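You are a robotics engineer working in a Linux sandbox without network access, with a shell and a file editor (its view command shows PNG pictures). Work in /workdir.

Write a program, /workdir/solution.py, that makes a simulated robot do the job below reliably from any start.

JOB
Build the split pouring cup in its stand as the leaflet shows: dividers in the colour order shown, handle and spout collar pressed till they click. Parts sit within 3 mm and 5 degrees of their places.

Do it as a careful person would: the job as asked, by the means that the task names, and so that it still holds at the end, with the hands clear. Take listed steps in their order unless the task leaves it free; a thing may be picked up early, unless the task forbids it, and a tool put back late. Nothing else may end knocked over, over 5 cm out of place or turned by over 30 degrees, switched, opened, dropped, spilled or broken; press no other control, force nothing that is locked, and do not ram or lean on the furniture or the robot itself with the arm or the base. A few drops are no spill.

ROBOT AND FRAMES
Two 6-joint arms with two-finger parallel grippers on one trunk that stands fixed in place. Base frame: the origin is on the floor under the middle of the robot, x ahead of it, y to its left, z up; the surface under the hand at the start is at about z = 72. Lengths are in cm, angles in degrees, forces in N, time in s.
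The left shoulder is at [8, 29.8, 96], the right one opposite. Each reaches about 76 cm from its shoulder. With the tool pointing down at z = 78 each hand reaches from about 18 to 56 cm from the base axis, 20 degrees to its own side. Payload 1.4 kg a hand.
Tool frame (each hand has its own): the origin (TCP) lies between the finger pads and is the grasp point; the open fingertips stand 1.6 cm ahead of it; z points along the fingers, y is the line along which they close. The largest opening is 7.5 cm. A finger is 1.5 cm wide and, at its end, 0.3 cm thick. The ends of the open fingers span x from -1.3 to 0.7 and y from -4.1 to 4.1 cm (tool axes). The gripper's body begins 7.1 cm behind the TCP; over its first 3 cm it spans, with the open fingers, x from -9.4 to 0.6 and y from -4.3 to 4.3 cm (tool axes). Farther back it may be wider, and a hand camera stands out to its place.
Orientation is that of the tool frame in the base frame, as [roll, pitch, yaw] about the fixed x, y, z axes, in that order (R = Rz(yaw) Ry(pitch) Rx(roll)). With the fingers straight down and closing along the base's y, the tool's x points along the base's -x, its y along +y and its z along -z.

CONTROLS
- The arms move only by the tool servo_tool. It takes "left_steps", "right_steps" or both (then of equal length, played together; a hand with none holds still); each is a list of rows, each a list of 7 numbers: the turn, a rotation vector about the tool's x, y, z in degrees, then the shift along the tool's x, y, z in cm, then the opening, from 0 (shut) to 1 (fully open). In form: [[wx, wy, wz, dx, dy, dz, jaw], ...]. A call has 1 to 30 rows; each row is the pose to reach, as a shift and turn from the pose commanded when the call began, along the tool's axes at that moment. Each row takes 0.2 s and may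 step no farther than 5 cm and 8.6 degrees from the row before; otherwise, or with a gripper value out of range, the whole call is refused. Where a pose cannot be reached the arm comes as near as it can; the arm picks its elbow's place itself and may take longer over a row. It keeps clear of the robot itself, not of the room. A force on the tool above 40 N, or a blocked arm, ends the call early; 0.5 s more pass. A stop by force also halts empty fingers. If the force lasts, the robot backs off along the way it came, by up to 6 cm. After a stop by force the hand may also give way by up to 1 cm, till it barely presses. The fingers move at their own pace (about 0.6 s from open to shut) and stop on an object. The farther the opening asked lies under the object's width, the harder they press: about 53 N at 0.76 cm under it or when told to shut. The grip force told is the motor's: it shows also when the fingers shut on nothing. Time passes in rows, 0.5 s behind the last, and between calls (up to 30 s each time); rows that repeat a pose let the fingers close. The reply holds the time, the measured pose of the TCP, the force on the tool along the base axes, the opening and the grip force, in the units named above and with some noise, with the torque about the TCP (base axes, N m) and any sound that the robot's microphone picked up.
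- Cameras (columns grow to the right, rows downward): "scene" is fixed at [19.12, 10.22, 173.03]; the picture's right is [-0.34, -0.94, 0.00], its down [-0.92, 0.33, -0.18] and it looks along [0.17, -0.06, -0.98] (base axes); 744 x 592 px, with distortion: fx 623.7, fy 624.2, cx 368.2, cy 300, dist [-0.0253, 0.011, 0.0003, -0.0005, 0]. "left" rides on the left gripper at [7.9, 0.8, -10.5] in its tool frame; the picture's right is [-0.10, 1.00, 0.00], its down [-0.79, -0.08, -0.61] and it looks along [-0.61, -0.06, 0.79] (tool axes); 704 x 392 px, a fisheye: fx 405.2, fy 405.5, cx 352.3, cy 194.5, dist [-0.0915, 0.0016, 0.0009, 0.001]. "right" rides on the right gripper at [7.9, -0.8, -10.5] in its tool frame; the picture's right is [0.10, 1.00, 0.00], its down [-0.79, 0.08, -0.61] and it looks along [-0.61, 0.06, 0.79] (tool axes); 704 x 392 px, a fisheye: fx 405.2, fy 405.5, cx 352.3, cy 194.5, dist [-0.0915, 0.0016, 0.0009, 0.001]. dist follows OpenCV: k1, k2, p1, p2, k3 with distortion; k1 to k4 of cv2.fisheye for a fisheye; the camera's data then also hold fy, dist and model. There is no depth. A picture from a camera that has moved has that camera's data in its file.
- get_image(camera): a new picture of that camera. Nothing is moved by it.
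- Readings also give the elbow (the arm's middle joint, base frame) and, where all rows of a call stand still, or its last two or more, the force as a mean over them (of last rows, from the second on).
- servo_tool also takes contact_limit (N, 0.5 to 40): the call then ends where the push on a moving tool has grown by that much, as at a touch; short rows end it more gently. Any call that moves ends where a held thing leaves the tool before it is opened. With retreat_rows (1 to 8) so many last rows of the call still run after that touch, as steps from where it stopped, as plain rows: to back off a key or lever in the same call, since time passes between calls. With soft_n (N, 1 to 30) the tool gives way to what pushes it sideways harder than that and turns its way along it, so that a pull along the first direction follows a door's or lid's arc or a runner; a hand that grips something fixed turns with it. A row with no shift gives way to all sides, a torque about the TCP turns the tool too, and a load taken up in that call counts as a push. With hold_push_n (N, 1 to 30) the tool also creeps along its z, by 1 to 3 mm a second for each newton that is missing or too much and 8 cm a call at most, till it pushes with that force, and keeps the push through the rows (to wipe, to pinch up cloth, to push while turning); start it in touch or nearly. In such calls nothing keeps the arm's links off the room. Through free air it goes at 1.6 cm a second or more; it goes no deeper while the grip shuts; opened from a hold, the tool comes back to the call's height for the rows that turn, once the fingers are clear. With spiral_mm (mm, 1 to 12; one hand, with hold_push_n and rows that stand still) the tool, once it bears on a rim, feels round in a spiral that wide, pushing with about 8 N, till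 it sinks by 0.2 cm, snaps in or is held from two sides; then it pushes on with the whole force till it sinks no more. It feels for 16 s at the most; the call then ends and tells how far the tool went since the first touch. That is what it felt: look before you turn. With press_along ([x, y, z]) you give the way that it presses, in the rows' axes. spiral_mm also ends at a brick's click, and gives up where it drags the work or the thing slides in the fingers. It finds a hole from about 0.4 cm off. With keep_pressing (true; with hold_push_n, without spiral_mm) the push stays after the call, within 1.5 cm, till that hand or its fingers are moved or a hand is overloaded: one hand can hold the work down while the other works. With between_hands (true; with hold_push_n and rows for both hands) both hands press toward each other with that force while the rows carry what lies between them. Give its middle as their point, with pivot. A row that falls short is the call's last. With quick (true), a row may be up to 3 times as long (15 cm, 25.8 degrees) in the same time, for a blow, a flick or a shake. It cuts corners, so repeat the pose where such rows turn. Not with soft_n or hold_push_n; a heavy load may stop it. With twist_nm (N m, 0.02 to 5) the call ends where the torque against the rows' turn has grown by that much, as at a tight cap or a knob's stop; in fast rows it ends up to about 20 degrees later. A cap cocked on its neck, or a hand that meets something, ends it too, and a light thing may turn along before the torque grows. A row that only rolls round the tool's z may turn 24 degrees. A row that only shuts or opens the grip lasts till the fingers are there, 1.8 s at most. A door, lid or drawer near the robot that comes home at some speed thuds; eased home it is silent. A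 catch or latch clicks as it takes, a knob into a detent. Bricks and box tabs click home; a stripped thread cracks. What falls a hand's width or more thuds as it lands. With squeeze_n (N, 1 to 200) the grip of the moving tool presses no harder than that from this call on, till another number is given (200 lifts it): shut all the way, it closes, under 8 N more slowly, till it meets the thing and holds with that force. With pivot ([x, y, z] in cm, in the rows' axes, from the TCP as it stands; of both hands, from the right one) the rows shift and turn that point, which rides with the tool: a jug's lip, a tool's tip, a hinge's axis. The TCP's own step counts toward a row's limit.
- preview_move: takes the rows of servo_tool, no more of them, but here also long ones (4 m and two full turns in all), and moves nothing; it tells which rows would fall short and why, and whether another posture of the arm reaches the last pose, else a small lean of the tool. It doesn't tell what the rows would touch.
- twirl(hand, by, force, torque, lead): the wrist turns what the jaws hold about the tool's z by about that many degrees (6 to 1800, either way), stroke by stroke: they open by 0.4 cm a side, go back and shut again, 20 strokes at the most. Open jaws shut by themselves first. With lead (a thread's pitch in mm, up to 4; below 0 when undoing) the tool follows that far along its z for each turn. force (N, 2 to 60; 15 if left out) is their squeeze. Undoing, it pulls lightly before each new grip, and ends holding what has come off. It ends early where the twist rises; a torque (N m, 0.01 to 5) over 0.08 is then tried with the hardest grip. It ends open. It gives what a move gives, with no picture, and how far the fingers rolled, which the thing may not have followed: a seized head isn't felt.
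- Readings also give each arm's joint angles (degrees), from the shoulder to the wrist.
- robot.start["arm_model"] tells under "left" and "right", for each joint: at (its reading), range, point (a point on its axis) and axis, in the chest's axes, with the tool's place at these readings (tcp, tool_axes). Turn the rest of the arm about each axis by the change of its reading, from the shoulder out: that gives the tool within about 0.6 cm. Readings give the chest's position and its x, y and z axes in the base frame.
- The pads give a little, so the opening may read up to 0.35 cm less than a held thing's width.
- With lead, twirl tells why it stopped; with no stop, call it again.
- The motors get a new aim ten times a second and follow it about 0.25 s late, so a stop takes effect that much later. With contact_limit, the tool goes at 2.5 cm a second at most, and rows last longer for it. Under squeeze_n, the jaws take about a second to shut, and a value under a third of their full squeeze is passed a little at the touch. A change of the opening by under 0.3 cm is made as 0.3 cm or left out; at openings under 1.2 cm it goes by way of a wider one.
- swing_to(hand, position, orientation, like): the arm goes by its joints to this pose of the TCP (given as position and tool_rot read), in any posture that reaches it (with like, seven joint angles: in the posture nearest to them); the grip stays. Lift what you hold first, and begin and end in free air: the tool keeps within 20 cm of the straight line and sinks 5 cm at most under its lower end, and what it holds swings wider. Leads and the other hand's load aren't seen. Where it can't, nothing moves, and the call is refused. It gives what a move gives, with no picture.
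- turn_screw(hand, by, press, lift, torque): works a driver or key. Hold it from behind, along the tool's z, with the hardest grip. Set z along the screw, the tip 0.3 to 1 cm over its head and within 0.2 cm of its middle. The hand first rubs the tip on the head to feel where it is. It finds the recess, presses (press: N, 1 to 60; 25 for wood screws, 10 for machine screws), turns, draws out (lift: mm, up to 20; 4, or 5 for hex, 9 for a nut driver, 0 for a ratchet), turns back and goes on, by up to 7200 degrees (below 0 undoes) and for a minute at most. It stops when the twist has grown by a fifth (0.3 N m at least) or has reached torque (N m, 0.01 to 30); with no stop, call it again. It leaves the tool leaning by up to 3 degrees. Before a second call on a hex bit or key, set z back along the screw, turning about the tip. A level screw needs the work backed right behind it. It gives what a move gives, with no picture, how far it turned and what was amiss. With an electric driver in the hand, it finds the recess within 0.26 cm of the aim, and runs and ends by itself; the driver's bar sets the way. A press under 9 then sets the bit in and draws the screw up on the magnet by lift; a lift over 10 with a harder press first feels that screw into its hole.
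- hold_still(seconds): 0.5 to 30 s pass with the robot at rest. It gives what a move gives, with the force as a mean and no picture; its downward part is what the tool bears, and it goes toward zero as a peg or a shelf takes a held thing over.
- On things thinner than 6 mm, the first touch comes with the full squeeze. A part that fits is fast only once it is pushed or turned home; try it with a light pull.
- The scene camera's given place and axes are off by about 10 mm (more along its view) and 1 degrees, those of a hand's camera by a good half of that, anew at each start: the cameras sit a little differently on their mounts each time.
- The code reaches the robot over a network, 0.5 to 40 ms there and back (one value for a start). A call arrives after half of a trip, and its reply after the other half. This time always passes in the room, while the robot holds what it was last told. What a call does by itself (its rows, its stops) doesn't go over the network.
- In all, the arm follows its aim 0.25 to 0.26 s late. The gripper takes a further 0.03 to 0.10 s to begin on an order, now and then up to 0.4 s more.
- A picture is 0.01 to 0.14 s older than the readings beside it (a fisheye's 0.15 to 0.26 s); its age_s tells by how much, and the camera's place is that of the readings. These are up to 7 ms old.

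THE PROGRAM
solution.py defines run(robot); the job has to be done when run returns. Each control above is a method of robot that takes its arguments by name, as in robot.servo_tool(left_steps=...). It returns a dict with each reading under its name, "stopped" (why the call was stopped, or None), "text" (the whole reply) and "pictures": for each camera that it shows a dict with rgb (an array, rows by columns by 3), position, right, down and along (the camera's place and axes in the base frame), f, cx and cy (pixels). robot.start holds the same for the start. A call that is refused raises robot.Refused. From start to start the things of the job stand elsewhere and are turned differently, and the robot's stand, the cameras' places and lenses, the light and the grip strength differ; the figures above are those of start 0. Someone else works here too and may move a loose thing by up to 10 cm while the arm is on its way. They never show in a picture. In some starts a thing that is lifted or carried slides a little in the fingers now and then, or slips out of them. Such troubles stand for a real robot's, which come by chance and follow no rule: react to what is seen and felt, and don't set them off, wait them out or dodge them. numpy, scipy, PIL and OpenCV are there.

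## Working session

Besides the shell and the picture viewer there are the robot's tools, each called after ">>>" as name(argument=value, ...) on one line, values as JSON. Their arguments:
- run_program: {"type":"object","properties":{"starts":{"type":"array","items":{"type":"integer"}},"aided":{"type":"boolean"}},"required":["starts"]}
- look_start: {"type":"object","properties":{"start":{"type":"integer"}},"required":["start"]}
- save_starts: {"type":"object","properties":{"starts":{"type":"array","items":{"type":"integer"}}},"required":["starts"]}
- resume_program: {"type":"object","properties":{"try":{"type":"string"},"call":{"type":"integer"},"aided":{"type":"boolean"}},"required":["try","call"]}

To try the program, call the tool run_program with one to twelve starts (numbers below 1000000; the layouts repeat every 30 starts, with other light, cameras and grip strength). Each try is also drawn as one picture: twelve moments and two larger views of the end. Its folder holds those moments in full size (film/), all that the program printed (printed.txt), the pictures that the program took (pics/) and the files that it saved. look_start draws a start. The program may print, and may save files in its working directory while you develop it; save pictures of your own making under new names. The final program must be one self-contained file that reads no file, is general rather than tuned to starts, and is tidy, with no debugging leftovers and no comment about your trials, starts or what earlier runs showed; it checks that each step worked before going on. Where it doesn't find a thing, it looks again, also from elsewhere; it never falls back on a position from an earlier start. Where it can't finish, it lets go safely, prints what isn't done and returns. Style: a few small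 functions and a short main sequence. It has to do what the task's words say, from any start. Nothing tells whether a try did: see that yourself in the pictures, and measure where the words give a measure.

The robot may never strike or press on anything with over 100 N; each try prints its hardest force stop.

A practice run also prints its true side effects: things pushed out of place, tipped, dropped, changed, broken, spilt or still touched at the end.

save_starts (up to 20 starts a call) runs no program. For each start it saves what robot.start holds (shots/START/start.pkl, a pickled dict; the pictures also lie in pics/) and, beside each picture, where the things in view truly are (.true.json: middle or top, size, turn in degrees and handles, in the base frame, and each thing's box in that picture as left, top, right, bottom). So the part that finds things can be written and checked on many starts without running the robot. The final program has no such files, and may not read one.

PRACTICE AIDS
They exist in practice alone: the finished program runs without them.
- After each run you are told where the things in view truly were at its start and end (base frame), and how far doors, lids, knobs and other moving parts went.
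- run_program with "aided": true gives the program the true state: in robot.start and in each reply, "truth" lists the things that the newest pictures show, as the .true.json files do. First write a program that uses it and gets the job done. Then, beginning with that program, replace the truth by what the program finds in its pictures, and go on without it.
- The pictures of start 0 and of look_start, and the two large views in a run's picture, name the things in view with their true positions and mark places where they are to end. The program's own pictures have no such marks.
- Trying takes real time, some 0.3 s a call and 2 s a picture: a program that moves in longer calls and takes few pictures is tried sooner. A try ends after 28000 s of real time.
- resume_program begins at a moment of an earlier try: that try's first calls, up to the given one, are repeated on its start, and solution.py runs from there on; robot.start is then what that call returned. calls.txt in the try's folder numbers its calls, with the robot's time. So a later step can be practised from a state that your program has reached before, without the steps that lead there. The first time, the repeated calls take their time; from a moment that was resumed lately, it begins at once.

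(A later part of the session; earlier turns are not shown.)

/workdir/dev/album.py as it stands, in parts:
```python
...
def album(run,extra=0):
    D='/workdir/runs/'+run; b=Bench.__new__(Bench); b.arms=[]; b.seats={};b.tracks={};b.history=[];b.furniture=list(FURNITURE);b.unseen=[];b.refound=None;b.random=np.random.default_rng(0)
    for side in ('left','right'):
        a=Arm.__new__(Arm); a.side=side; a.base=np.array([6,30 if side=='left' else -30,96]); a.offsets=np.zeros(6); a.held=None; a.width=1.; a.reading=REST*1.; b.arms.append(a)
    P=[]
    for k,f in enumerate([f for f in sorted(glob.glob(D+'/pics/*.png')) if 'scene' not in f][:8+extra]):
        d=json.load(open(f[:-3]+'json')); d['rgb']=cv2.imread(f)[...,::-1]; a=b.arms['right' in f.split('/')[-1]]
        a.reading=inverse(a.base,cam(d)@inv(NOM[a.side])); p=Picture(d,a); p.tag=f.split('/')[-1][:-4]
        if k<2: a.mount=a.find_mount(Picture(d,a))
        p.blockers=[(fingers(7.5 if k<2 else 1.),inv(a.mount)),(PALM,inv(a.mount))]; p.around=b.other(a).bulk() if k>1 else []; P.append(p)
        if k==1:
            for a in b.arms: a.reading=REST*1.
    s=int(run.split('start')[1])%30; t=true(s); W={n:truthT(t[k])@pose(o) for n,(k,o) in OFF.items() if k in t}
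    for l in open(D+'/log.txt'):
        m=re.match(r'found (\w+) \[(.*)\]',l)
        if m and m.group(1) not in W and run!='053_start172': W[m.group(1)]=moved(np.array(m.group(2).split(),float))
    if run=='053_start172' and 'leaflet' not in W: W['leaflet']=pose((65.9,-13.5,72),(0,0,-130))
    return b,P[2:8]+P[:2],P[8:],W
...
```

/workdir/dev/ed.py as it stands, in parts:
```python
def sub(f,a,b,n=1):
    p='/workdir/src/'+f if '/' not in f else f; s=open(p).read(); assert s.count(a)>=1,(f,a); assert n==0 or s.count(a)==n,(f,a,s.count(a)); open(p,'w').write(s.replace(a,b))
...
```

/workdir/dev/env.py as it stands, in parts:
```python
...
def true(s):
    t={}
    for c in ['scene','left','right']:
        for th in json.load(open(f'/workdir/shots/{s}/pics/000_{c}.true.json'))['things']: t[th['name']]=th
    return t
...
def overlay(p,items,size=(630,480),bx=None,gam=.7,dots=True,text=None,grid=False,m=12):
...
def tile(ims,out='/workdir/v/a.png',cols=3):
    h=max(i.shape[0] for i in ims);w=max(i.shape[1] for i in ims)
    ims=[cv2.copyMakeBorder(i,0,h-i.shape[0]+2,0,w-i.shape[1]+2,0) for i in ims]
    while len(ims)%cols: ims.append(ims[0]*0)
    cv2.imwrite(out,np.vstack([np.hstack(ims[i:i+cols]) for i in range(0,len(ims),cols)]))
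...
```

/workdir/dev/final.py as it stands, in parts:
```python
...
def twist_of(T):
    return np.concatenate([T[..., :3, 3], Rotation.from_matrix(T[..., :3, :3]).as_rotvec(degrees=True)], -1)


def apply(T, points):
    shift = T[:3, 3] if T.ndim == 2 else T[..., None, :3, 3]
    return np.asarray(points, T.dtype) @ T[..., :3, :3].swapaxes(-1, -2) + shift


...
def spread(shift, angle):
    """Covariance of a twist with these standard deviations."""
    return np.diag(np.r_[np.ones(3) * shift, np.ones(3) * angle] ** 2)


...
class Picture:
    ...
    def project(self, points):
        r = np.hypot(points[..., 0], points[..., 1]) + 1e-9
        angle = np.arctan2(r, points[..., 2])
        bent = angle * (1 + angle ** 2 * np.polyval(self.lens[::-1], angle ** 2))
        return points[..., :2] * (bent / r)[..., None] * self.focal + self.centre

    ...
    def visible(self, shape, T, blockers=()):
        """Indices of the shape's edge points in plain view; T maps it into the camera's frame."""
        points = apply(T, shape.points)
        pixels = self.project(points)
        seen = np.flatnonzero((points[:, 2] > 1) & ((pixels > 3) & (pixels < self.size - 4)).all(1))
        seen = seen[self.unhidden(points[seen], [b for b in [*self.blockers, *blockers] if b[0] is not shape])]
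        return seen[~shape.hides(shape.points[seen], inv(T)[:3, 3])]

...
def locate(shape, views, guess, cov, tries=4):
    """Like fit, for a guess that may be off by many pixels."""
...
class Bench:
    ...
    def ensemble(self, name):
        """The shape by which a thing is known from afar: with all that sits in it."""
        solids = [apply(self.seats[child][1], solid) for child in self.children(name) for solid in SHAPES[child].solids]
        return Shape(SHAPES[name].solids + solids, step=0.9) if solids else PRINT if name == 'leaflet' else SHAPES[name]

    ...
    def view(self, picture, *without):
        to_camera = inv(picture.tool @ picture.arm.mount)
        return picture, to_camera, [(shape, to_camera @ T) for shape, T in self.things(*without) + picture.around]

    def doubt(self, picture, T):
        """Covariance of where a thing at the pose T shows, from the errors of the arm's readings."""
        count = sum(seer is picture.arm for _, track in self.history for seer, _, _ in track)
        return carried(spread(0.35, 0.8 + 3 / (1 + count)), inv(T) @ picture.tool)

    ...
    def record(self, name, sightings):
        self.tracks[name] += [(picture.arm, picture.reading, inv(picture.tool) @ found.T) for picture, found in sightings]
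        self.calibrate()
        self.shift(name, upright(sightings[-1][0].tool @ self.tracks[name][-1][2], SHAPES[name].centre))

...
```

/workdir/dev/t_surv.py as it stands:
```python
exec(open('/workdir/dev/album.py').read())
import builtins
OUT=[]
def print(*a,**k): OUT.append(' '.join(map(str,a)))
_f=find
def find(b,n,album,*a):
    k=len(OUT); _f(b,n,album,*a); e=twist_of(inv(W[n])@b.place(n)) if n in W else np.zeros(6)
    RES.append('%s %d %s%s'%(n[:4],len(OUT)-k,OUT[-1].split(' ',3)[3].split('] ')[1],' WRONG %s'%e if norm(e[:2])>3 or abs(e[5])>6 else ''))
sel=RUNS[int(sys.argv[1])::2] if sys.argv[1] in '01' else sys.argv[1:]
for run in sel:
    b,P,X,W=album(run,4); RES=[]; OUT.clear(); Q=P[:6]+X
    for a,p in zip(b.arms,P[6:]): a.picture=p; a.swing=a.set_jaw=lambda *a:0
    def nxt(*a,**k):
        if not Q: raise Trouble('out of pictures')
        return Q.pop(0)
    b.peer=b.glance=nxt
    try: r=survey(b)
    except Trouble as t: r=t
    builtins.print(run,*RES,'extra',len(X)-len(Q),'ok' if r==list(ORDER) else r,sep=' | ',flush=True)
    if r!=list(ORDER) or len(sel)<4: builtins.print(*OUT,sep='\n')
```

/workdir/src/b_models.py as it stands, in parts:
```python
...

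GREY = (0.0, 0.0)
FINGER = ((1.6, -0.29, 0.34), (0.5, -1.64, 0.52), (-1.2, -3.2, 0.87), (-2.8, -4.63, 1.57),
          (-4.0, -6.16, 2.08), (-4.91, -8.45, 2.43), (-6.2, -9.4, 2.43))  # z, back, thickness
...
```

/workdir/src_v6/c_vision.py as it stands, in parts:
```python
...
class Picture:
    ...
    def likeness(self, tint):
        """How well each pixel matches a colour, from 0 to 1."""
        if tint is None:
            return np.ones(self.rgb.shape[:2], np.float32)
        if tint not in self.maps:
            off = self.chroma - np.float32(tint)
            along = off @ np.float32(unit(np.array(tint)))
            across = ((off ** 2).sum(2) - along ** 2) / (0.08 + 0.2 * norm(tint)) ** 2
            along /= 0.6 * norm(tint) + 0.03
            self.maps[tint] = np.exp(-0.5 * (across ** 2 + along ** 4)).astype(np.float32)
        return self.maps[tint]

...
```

```bash
cd /workdir; export OMP_NUM_THREADS=1; cat > /tmp/b.py <<'E'
exec(open('/workdir/dev/album.py').read())
b,P,X,W=album('053_start172',4)
for name, T in zip(['teal','blue','red','yellow','purple', 'handle'], [*SLOTS, POST]): b.put(name, T, 'holder')
ims=[]
for p in P:
    out=[p.tag]
    for n in ('holder','stand','body','collar','leaflet'):
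        sh=b.ensemble(n); v=b.view(p); T=W[n]
        if len(p.visible(sh,v[1]@T,v[2]))<40: continue
        f=locate(sh,[v],T,b.doubt(p,T)*1.5+spread(.3,1)+(spread((2,2,.1),(.1,.1,3)) if n=='leaflet' else 0),8)
        e=twist_of(inv(p.tool)@T@inv(f.T)@p.tool)
        print(p.tag,n,'%d %.2f'%(f.count,f.score),e,twist_of(f.T))
        if n=='leaflet': ims.append(overlay(p,[(sh,v[1]@f.T)],text=p.tag))
tile(ims)
E
python /tmp/b.py
```

```text
009_left holder 32 0.42 [ 0.29  0.1   0.71  1.12 -0.5  -3.3 ] [  39.63    2.8    71.23    1.31    2.73 -126.51]
009_left body 174 0.71 [ 0.25  0.07 -0.15 -0.85  0.81 -2.09] [67.05  5.11 70.54  0.68  1.52 18.27]
009_left collar 230 0.48 [-0.19 -0.13  0.17 -0.22  0.64 -2.72] [ 57.59  15.56  71.48   1.88  -0.31 118.68]
009_left leaflet 76 0.34 [ 0.26 -0.23  0.06  1.79  3.79 -3.79] [  61.75  -17.32   72.59   -0.37   -0.76 -135.61]
012_right holder 365 0.43 [ 0.74 -0.45  1.09 -4.35  2.55 -4.9 ] [  44.61    4.97   73.87    7.34    0.77 -127.62]
012_right stand 459 0.57 [ 1.21 -0.66  1.33 -5.04  1.97 -4.03] [  58.8    -6.33   74.79    7.49   -0.05 -138.3 ]
012_right body 265 0.62 [ 0.45 -0.22  0.93 -4.02  3.26 -4.76] [72.01  7.2  76.48  3.01 -5.5  16.76]
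012_right collar 296 0.41 [ 0.81  0.58  0.75 -3.4   2.86 -3.69] [ 62.74  17.44  76.15  -2.47  -5.82 118.51]
012_right leaflet 338 0.45 [ 2.34  0.62 -0.03 -5.84  1.33 -3.79] [  70.53  -12.42   75.34    7.47   -1.64 -133.58]
014_left holder 368 0.58 [ 0.01 -0.34  0.45  0.95  0.25 -3.15] [  40.07    3.94   71.44    1.2     2.87 -126.11]
014_left stand 483 0.64 [-0.08  0.07 -0.03  0.21 -0.05 -2.68] [  54.55   -7.07   70.73    0.01    2.7  -136.65]
014_left body 326 0.74 [ 0.2  -0.05 -0.61 -0.18  0.01 -2.71] [67.77  6.6  70.45  1.91  0.81 18.23]
014_left collar 576 0.52 [ 0.12 -0.25 -0.14  0.1   0.02 -3.11] [ 58.04  16.89  71.39   2.35  -1.65 118.97]
017_right holder 352 0.45 [ 0.3   0.29  1.65 -4.72  0.97 -6.14] [  44.14    6.46   74.37    7.9     3.46 -127.37]
017_right stand 483 0.64 [ 0.71  0.47  1.78 -4.97  1.13 -5.21] [  58.48   -4.78   74.88    7.9     3.43 -137.72]
017_right body 422 0.64 [ 0.81  0.32  1.48 -4.94  1.09 -5.61] [71.83  8.96 76.68  4.24 -5.42 16.8 ]
017_right collar 602 0.36 [ 0.18  0.26  0.97 -4.97  2.43 -5.21] [ 62.37  19.26  76.71  -1.73  -8.7  118.93]
017_right leaflet 276 0.16 [ 0.71  1.8  -0.75 10.27  6.44 -6.11] [  60.58   -6.21   71.54   -6.42   15.08 -126.34]
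019_left holder 382 0.57 [ 0.57 -0.23  0.42  0.89  0.42 -3.77] [  41.05    3.77   71.65    2.56    2.53 -126.55]
019_left stand 487 0.63 [ 0.03 -0.13 -0.32  0.05  0.63 -2.92] [  55.46   -7.34   71.22    1.14    1.99 -137.38]
019_left body 331 0.73 [ 0.24 -0.11 -0.59  0.08  0.52 -3.05] [68.75  6.25 71.27  1.88 -0.54 17.6 ]
019_left collar 366 0.50 [ 0.52 -0.15 -0.19  0.19  0.02 -3.04] [ 59.12  16.52  71.93   1.25  -2.43 118.95]
019_left leaflet 267 0.41 [-0.15 -4.57 -2.99 -2.18  1.79 -4.61] [  67.01  -12.36   71.47   -0.68    2.57 -134.97]
022_right holder 361 0.48 [ 0.24  0.08  1.54 -5.2   0.53 -4.13] [  45.23    3.78   73.97    6.54   -0.55 -127.96]
022_right stand 501 0.54 [ 0.18  0.46  1.34 -4.9   0.88 -3.84] [  59.41   -7.61   75.11    6.69    0.3  -138.44]
022_right body 170 0.70 [ 0.17  0.17  0.49 -4.39  1.34 -4.55] [73.    6.35 76.07  2.31 -4.8  16.3 ]
022_right collar 483 0.38 [-0.34  0.46  0.79 -5.35  2.   -3.35] [ 63.5   16.16  76.06  -4.21  -5.98 118.25]
022_right leaflet 389 0.37 [ 1.59  2.19  0.3  -5.3   0.8  -2.68] [  70.98  -13.1    76.23    6.55   -1.24 -132.73]
000_left holder 347 0.49 [-0.44  0.36  0.18  0.75  1.01 -3.19] [  40.29    1.82   72.04    1.54    0.28 -127.18]
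000_left stand 272 0.64 [ 0.15  0.02 -0.1  -0.35 -0.22 -3.73] [  54.44   -9.59   72.16   -0.45   -0.25 -138.73]
000_left body 40 0.51 [-0.04 -0.   -0.02  0.16  1.87 -1.96] [68.88  5.01 72.99 -0.15 -1.87 18.03]
000_left collar 600 0.46 [-0.15  0.3  -0.09  0.19  0.19 -3.46] [ 58.55  14.27  71.96  -0.04  -0.32 117.54]
000_left leaflet 124 0.62 [-1.53 -0.47  0.07 -0.47  1.75 -0.75] [  64.6   -13.6    73.23    1.74   -1.46 -130.75]
000_right holder 329 0.53 [-0.29 -1.03 -0.04  1.19  4.46 -3.42] [  43.85    3.05   73.22    5.54   -1.2  -127.39]
000_right stand 468 0.40 [-0.17 -0.89 -0.1   1.16  4.56 -3.01] [  58.18   -8.13   74.3     5.97   -0.79 -137.98]
000_right body 104 0.33 [-0.   -0.24  0.06 -2.8   0.45  0.98] [68.56  5.75 71.39 -2.87  0.02 20.95]
000_right collar 582 0.12 [-1.31  1.17  3.45 20.88  3.19 12.16] [ 51.21  25.22  88.98   9.35 -24.88 131.57]
000_right leaflet 27 0.46 [ 1.71 -0.75  0.1   0.4   4.47 -1.07] [  69.41  -13.32   75.05    5.3    -1.86 -131.05]
```

View /workdir/v/a.png

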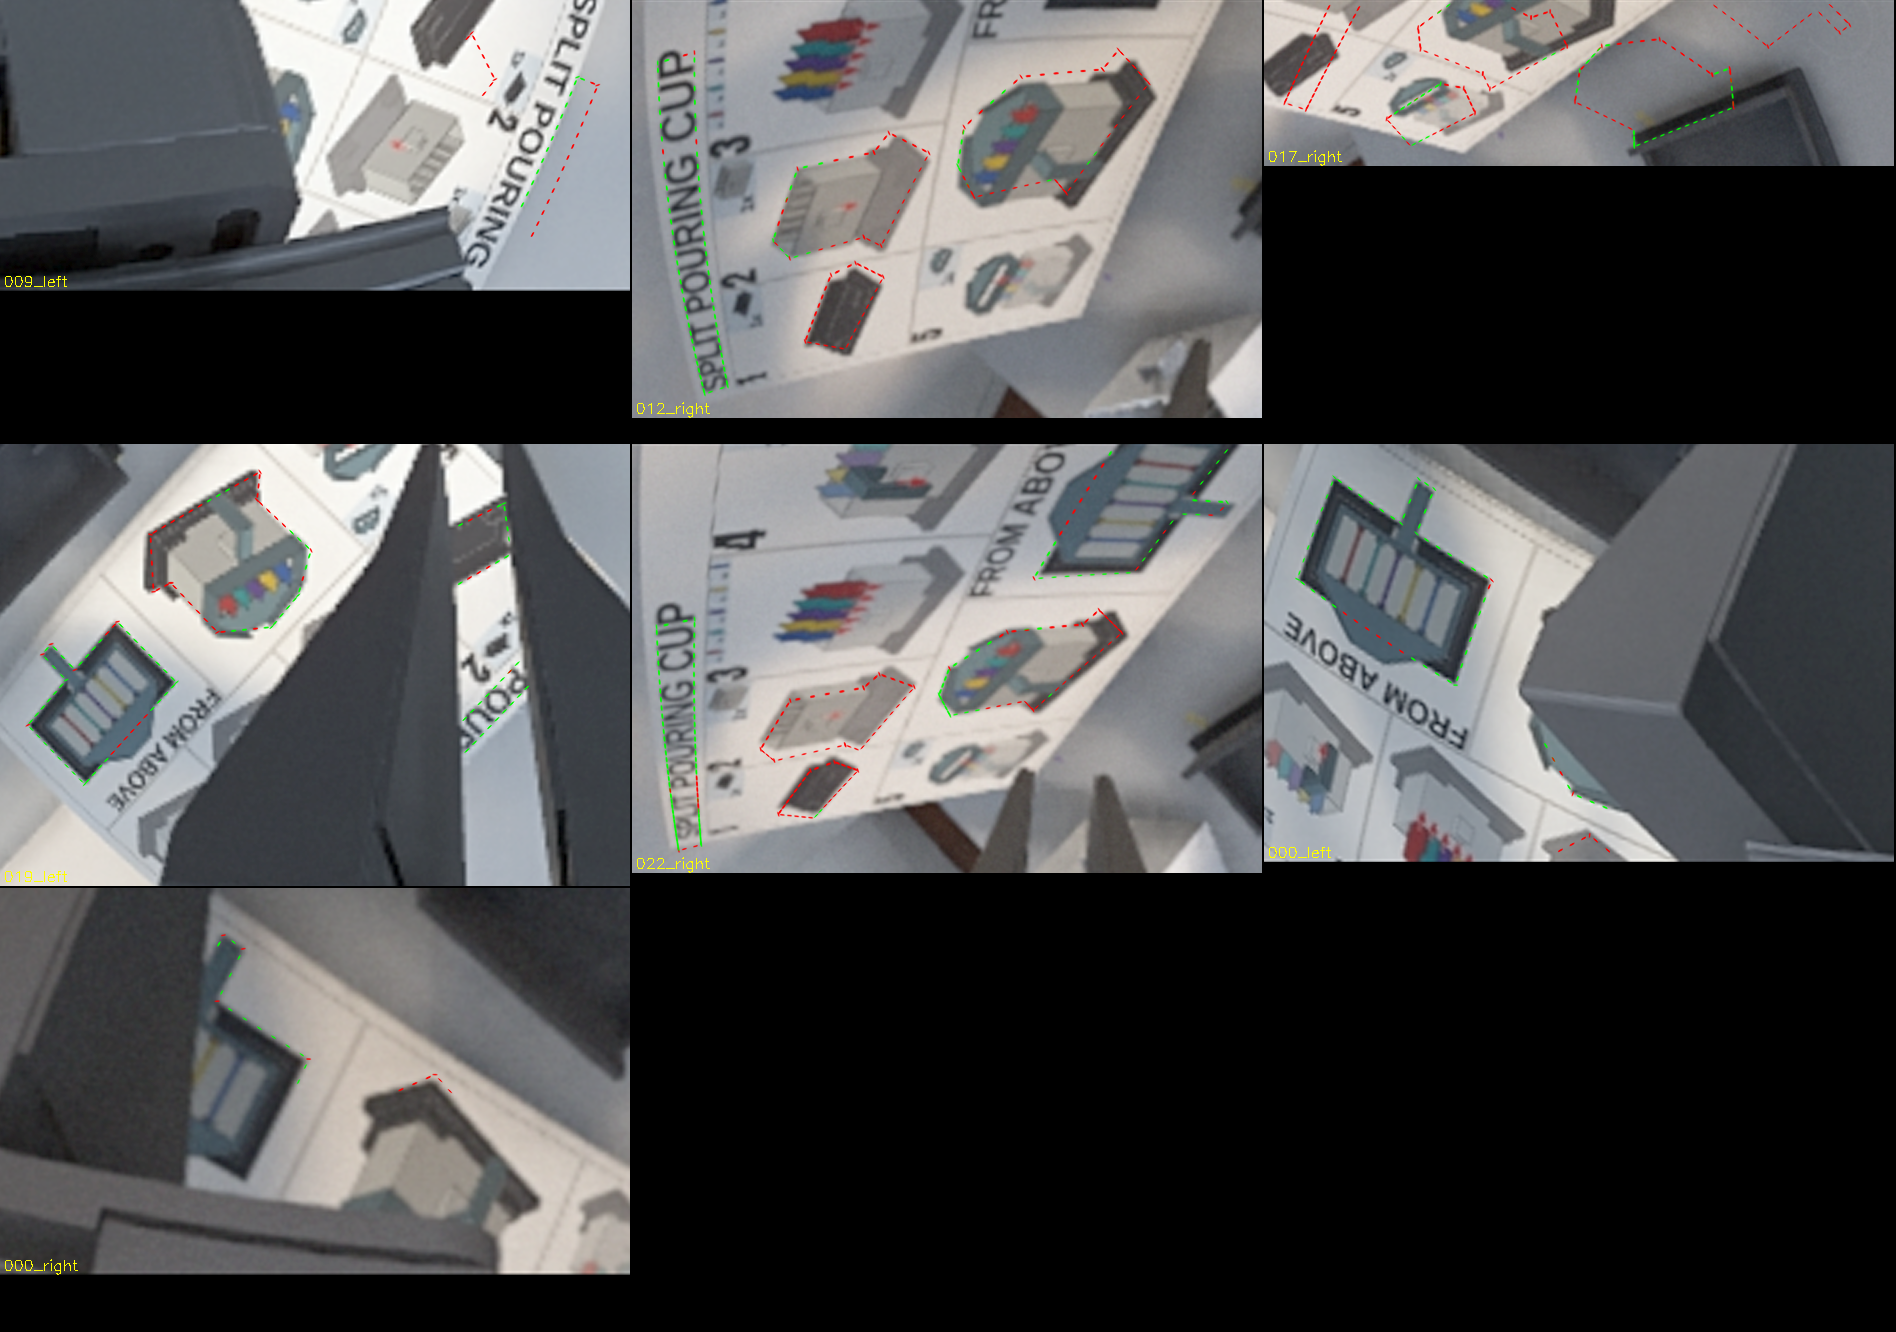

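```bash
cd /workdir; export OMP_NUM_THREADS=1; cat > /tmp/a.py <<'E'
exec(open('/workdir/dev/env.py').read())
for s in range(30):
    t=true(s)
    if 'split cup leaflet' in t: print(s,{k:v for k,v in t['split cup leaflet'].items() if k not in('name','box')})
E
python /tmp/a.py
cat > /tmp/b.py <<'E'
exec(open('/workdir/dev/album.py').read())
ims=[]
for run in sys.argv[1:]:
    b,P,X,W=album(run,8); S=[]
    for n in ('stand','body','collar','holder'):
        b.put(n,W[n]); 
        for p in P:
            f=locate(SHAPES[n],[b.view(p,n)],W[n],b.doubt(p,W[n])*1.5+spread(.3,1),6)
            if f.score>.45 and f.count>150: b.record(n,[(p,f)])
    print(b.arms[0].offsets,b.arms[1].offsets)
    for p in P+X:
        v=b.view(p); T=W['leaflet']
        if len(p.visible(PRINT,v[1]@T,v[2]))<150: continue
        f=locate(PRINT,[v],T,b.doubt(p,T)+spread((1.5,1.5,.3),(2,.3,3)),12)
        print(p.tag,'%d %.2f'%(f.count,f.score),twist_of(f.T)); S.append((f.support,p,v[1]@f.T))
    for _,p,T in sorted(S,key=lambda s:-s[0])[:3]:
        u,v=np.meshgrid(np.arange(-22,22,.07),np.arange(31,-1,-.07)); uv=p.project(apply(T@SHEET,np.stack([u,v,0*u],-1).reshape(-1,3))).reshape(*u.shape,2)
        im=cv2.remap(np.uint8(p.rgb[...,::-1]),np.float32(uv),None,cv2.INTER_CUBIC)
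        for q in apply(inv(SHEET),PRINT.points): cv2.circle(im,(round((q[0]+22)/.07),round((31-q[1])/.07)),1,(0,0,255),-1)
        ims.append(im)
tile(ims)
E
python /tmp/b.py 053_start172 046_start133 046_start120
```

```text
0 {'centre': [58.9, -21.1, 85.3], 'size': [42.0, 19.3, 26.5], 'yaw': -130.0, 'tilt': 0, 'foot_top_z': [72.0, 98.5]}
3 {'centre': [60.3, -24.6, 85.3], 'size': [42.0, 19.3, 26.5], 'yaw': -133.0, 'tilt': 0, 'foot_top_z': [72.0, 98.5]}
5 {'centre': [66.0, -26.8, 85.3], 'size': [42.0, 19.3, 26.5], 'yaw': -142.0, 'tilt': 0, 'foot_top_z': [72.0, 98.5]}
6 {'centre': [74.6, -10.5, 85.3], 'size': [42.0, 19.3, 26.5], 'yaw': -136.0, 'tilt': 0, 'foot_top_z': [72.0, 98.5]}
7 {'centre': [73.8, -14.4, 85.3], 'size': [42.0, 19.3, 26.5], 'yaw': -135.0, 'tilt': 0, 'foot_top_z': [72.0, 98.5]}
14 {'centre': [71.0, -11.8, 85.3], 'size': [42.0, 19.3, 26.5], 'yaw': -135.0, 'tilt': 0, 'foot_top_z': [72.0, 98.5]}
18 {'centre': [63.6, -18.8, 85.3], 'size': [42.0, 19.3, 26.5], 'yaw': -134.0, 'tilt': 0, 'foot_top_z': [72.0, 98.5]}
19 {'centre': [66.9, -11.4, 85.3], 'size': [42.0, 19.3, 26.5], 'yaw': -131.0, 'tilt': 0, 'foot_top_z': [72.0, 98.5]}
26 {'centre': [59.3, -18.1, 85.3], 'size': [42.0, 19.3, 26.5], 'yaw': -134.0, 'tilt': 0, 'foot_top_z': [72.0, 98.5]}
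28 {'centre': [70.3, -20.1, 85.3], 'size': [42.0, 19.3, 26.5], 'yaw': -135.0, 'tilt': 0, 'foot_top_z': [72.0, 98.5]}
[-0.18 -0.38 -0.09  0.91 -0.07  3.05] [-0.19  0.53  0.38  3.55  0.29  2.89]
012_right 348 0.44 [  66.99  -13.11   72.78    0.15    0.93 -129.78]
019_left 251 0.42 [  66.68  -12.25   73.11    0.11   -0.24 -130.16]
022_right 389 0.37 [  67.04  -13.64   72.69    0.26   -0.58 -130.34]
036_right 321 0.27 [  66.8   -13.33   71.91    0.99    1.32 -128.97]
[ 0.15 -0.29 -0.22  1.52 -0.5   1.15] [-0.13  0.02  0.1   1.07  1.69  3.5 ]
010_right 304 0.55 [  67.58   -5.75   72.68   -0.93    2.73 -135.39]
015_right 249 0.38 [  67.14   -5.63   72.93   -0.39    3.84 -135.66]
017_left 338 0.44 [  67.24   -6.     72.92   -0.47   -0.09 -135.58]
020_right 380 0.59 [  67.3    -6.26   72.45   -1.52    2.64 -136.19]
023_left 304 0.67 [  67.88   -5.58   72.71   -0.67    2.24 -135.86]
028_right 247 0.50 [  67.22   -5.1    72.59   -0.55    3.21 -136.43]
035_right 189 0.54 [  68.92   -5.7    73.12   -0.37    1.01 -135.67]
043_right 317 0.62 [  67.15   -5.52   72.34   -1.38    3.05 -135.97]
045_left 266 0.55 [  67.4    -6.39   72.91   -1.15    1.6  -136.  ]
075_left 261 0.52 [  67.5    -5.91   72.92   -1.22    1.75 -135.86]
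[ 0.03  0.05 -0.04  1.69  1.22  1.44] [ 0.21 -0.31 -0.13  0.54 -1.39 -0.78]
010_right 325 0.69 [  51.1   -14.76   72.8    -1.01    2.54 -129.71]
015_right 175 0.67 [  52.39  -14.95   72.51   -0.67    0.63 -130.24]
018_left 250 0.63 [  51.31  -14.43   72.95   -0.75   -0.04 -130.19]
020_right 336 0.64 [  51.6   -15.04   72.8    -1.39    2.74 -130.03]
000_left 339 0.67 [  50.83  -14.14   72.92   -0.46    2.02 -129.93]
048_left 156 0.67 [  51.64  -14.4    72.92   -0.17   -0.88 -130.18]
084_left 134 0.50 [  53.4   -16.96   72.97   -1.34   -0.41 -127.71]
```

View /workdir/v/a.png

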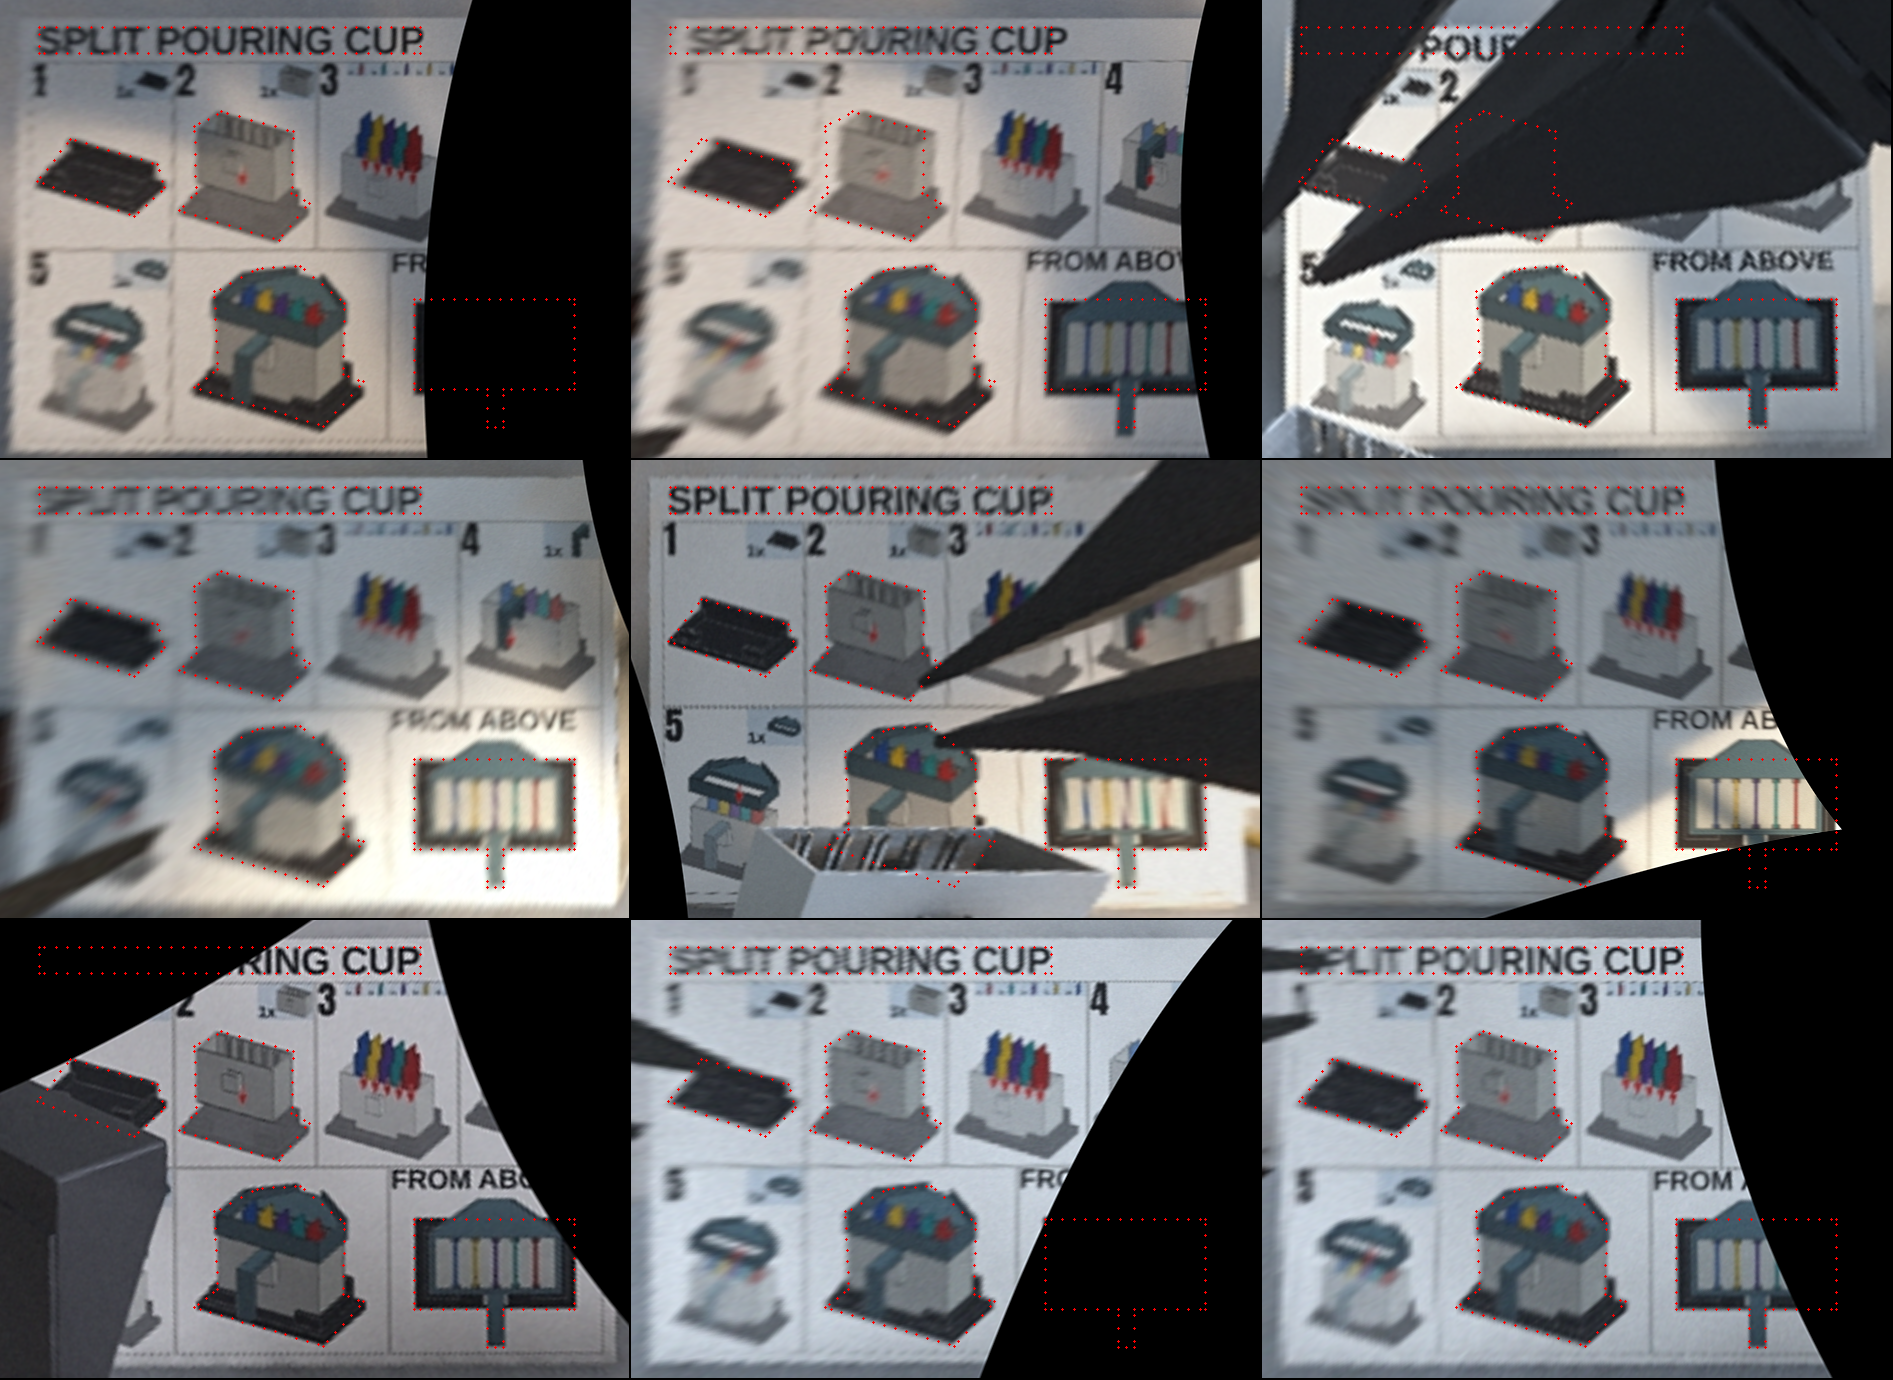

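```bash
cd /workdir; export OMP_NUM_THREADS=1; cat > /tmp/b.py <<'E'
exec(open('/workdir/dev/album.py').read())
run=sys.argv[1]
b,P,X,W=album(run,8); S=[]
for p in P:
    if p.tag[:3] in ('012','022','019','010','020','017'):
        T=b.view(p)[1]@W['leaflet']@SHEET
        u,v=np.meshgrid(np.arange(-18,19,4.),np.arange(28,0,-4.)); uv=p.project(apply(T,np.stack([u,v,0*u],-1).reshape(-1,3)))
        ok=((uv>0)&(uv<p.size-1)).all(1); c=p.chroma[uv[ok,1].astype(int),uv[ok,0].astype(int)]; br=p.rgb[uv[ok,1].astype(int),uv[ok,0].astype(int)].mean(1)>110
        print(p.tag,np.percentile(c[br],[5,25,50,75,95],axis=0).T)
E
python /tmp/b.py 053_start172; python /tmp/b.py 046_start133
```

```text
012_right [[ 0.    0.05  0.08  0.09  0.1 ]
 [-0.13 -0.11 -0.09 -0.06 -0.01]]
017_right [[ 0.07  0.08  0.09  0.09  0.1 ]
 [-0.12 -0.11 -0.1  -0.09 -0.08]]
019_left [[ 0.    0.03  0.06  0.08  0.09]
 [-0.11 -0.1  -0.08 -0.04  0.  ]]
022_right [[ 0.01  0.03  0.07  0.08  0.08]
 [-0.11 -0.09 -0.09 -0.05 -0.  ]]
010_right [[-0.04 -0.01  0.01  0.05  0.1 ]
 [-0.14 -0.05 -0.    0.01  0.03]]
017_left [[-0.02  0.01  0.03  0.07  0.1 ]
 [-0.13 -0.08 -0.03  0.    0.02]]
020_right [[-0.05 -0.01  0.04  0.05  0.09]
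 [-0.11 -0.08 -0.03  0.01  0.03]]
```

```bash
cd /workdir; export OMP_NUM_THREADS=1; cp -r src src_v7; cat dev/ed.py; python - <<'E'
exec(open('dev/ed.py').read())
sub('b_models.py',"GREY = (0.0, 0.0)\n","GREY = (0.03, -0.04)  # tints are logarithms of red and blue over green; this one lies between shade and sunlight\n")
sub('c_vision.py',"along /= 0.6 * norm(tint) + 0.03","along /= max(0.6 * norm(tint) + 0.03, 0.13)")
E
sed -i "s/pose((65.9,-13.5,72),(0,0,-130))/pose((66.8,-13.2,72),(0,0,-130))/" dev/album.py
(python dev/t_surv.py 053_start172 > /tmp/s0.txt 2>&1 &) ; python dev/t_surv.py 046_start133; sleep 20; cat /tmp/s0.txt
```

```text
def sub(f,a,b,n=1):
    p='/workdir/src/'+f if '/' not in f else f; s=open(p).read(); assert s.count(a)>=1,(f,a); assert n==0 or s.count(a)==n,(f,a,s.count(a)); open(p,'w').write(s.replace(a,b))
def swap(f,start,end,new):
    p='/workdir/src/'+f; s=open(p).read(); a=s.index(start); b=s.index(end,a) if end else len(s); open(p,'w').write(s[:a]+new+s[b:])
046_start133 | hold 2 (2, 318) | leaf 3 (2, 467) | coll 2 (2, 457) | body 2 (2, 111) | stan 2 (2, 474) | extra | 0 | ok
holder 0 8 [505] (1, 318)
holder 1 8 [505, 215] (2, 318)
holder 0 0.47 [0.77 0.96 0.91 0.96 0.94] 1.52072062343359
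leaflet 0 8 [199, -269] (1, 403)
leaflet 1 8 [199, -269, 288, -91, -137] (1, 467)
leaflet 2 8 [199, -269, 288, -91, -137, -121, -63] (2, 467)
collar 0 8 [473] (1, 457)
collar 1 8 [473] (2, 457)
body 0 8 [409, -313, -573] (1, 111)
body 1 8 [409, -313, -573] (2, 111)
stand 0 8 [773, -67] (1, 474)
stand 1 8 [773, -67, 245, 132] (2, 474)
leaflet 0 0.63 [0.71 0.67 0.71 0.   0.  ] 0.0
leaflet 1 0.62 [1.06 1.06 1.1  0.35 0.4 ] 0.7497092200761979
leaflet 2 0.68 [1.06 1.06 1.1  0.35 0.59] 0.94255668050838
leaflet 3 0.55 [1.41 1.44 1.49 0.72 0.99] 1.702921747965986
```

```bash
cd /workdir; export OMP_NUM_THREADS=1; sleep 30; cat /tmp/s0.txt; (python dev/t_surv.py 0 > /tmp/s0.txt 2>&1 &) ; (python dev/t_surv.py 1 > /tmp/s1.txt 2>&1 &); for r in 143 147 159 161 178 141 160; do echo == $r; grep -n -B12 -A3 TROUBLE runs/053_start$r/log.txt | grep -v "no grasp" | cut -c1-150 | grep -E "TROUBLE|plan|==|<[0-9]+> [a-zA-Z]{3}" ; done | head -120
```

```text
053_start172 | hold 5 (2, 344) | leaf 5 (2, 485) | coll 2 (2, 412) | body 2 (2, 51) | stan 3 (2, 524) | extra | 0 | ok
holder 0 8 [-26, -46] None
holder 1 8 [-26, -46, 469, 109] (1, 327)
holder 2 8 [-26, -46, 469, 109, 493] (1, 344)
holder 3 8 [-26, -46, 469, 109, 493, 19] (1, 344)
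holder 4 8 [-26, -46, 469, 109, 493, 19, 107] (2, 344)
holder 0 0.41 [0.97 0.   0.   0.   0.  ] 0.0
holder 1 0.43 [1.39 1.   0.98 0.79 1.  ] 1.7667911052703857
leaflet 0 8 [214, 57, 246] (1, 425)
leaflet 1 8 [214, 57, 246, 289] (1, 485)
leaflet 2 8 [214, 57, 246, 289, 99, -10, -56] (1, 485)
leaflet 3 8 [214, 57, 246, 289, 99, -10, -56, 267, 273, 57] (1, 485)
leaflet 4 8 [214, 57, 246, 289, 99, -10, -56, 267, 273, 57, 282] (2, 485)
collar 0 8 [440] (1, 412)
collar 1 8 [440] (2, 412)
body 0 8 [426, -105] (1, 51)
body 1 8 [426, -105, -320] (2, 51)
stand 0 8 [-40, -253] None
stand 1 8 [-40, -253, 835, 201] (1, 524)
stand 2 8 [-40, -253, 835, 201] (2, 524)
leaflet 0 0.87 [0. 0. 0. 0. 0.] 0.0
leaflet 1 0.64 [0.84 0.97 0.95 0.94 0.96] 1.7038129940629005
== 143
23-== checkpoint body call 16 545 s
26-== checkpoint trouble call 19 579 s
29-== checkpoint trouble call 22 592 s
32-== checkpoint trouble call 25 603 s
35-== checkpoint trouble call 29 620 s
38-== checkpoint trouble call 33 638 s
41-== checkpoint trouble call 36 651 s
44-== checkpoint trouble call 38 661 s
46-plan body left [ -4.19  -0.19   8.38 -14.39 109.28  10.07] [ 67.5  40.   72.    0.    0.  -30. ]
48:TROUBLE the fingers did not get the body
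49-== checkpoint trouble call 60 706 s
51-plan body left [ -4.19  -0.19   8.38 -14.39 109.28  10.07] [ 67.5  40.   72.    0.    0.  -30. ]
== 147
23-== checkpoint body call 17 482 s
25-plan body left [  3.68   0.     8.   152.65   0.   -95.39] [  67.5    7.5   72.    -0.    -0.  -165. ]
27:TROUBLE the fingers did not get the body
28-== checkpoint trouble call 35 557 s
30-plan body left [  3.68   0.     8.   152.65   0.   -95.39] [  67.5    7.5   72.    -0.    -0.  -165. ]
== 159
26-== checkpoint body call 16 640 s
28-plan body right [   4.12   -0.17    8.58 -148.44   19.54   85.7 ] False
30:TROUBLE the fingers did not get the body
31-== checkpoint trouble call 32 696 s
33-plan body left [   6.04    0.18    8.58 -104.27   80.01   60.2 ] [  67.5    2.5   72.    -0.    -0.  -165. ]
== 161
225-   <558> heard: snap
227-== checkpoint collar call 564 2019 s
229-plan collar left [ -2.67   5.51   3.44 127.92  66.59 -61.7 ] [  60.    12.5   72.    -0.    -0.  -180. ]
231:TROUBLE the fingers did not get the collar
232-== checkpoint trouble call 585 2056 s
234-plan collar left [ -2.67   5.51   3.44 127.92  66.59 -61.7 ] [  60.    12.5   72.    -0.    -0.  -180. ]
237-   <612> stopped in row 17 (left hand): the force on the tool passed its limit at 40 N (the readings are from after the stop); the commanded pose 
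238:TROUBLE the left arm was held up
239-== checkpoint trouble call 613 2112 s
240-   <614> stopped in row 7 (left hand): the arm was blocked; the commanded pose is now the measured one
244-plan collar left [  3.34  -2.82   2.91 173.03   0.   -49.61] [  57.5   12.5   72.    -0.    -0.  -135. ]
246:TROUBLE the fingers did not get the collar
247-== checkpoint trouble call 650 2200 s
249-plan collar left [  3.34  -2.82   2.91 173.03   0.   -49.61] [  57.5   12.5   72.    -0.    -0.  -135. ]
== 178
159-== checkpoint teal call 377 1550 s
161-plan teal right [  0.39   0.    10.19 171.19   0.   -55.62] False
167:TROUBLE the teal was not where it had been
168-== checkpoint trouble call 395 1625 s
170-plan teal right [  0.39   0.    10.19 171.19   0.   -55.62] False
176:TROUBLE the teal was not where it had been
177-== checkpoint trouble call 410 1677 s
179-plan teal left [  -0.     -0.49    9.72 -101.5   101.5    41.01] False
== 141
27-== checkpoint body call 19 593 s
29-plan body left [  3.53   0.     8.27 164.44   0.   -73.21] [  60.    5.   72.   -0.   -0. -150.]
34:TROUBLE the body was not where it had been
35-== checkpoint trouble call 31 666 s
37-plan body left [  4.12   0.17   8.58 148.44  19.54 -85.7 ] [  65.    0.   72.   -0.   -0. -165.]
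== 160
19-== checkpoint body call 16 493 s
21-plan body left [ -5.87   0.24   7.93 114.04 114.04 -24.24] [ 50.  20.  72.   0.   0. -15.]
25-   <41> stopped in row 3 (left hand): the held thing left the tool; the commanded pose is now the measured one
26:TROUBLE the body has slipped out
27-== checkpoint trouble call 41 580 s
210-   <478> heard: snap
212-== checkpoint collar call 484 1804 s
214-plan collar left [ -6.13   0.42   2.88 123.13 123.13  -8.61] [ 50.  25.  72.   0.   0. -15.]
219:TROUBLE the collar was not where it had been
220-== checkpoint trouble call 496 1906 s
222-plan collar left [ -6.13   0.42   2.88 123.13 123.13  -8.61] [ 50.  25.  72.   0.   0. -15.]
```

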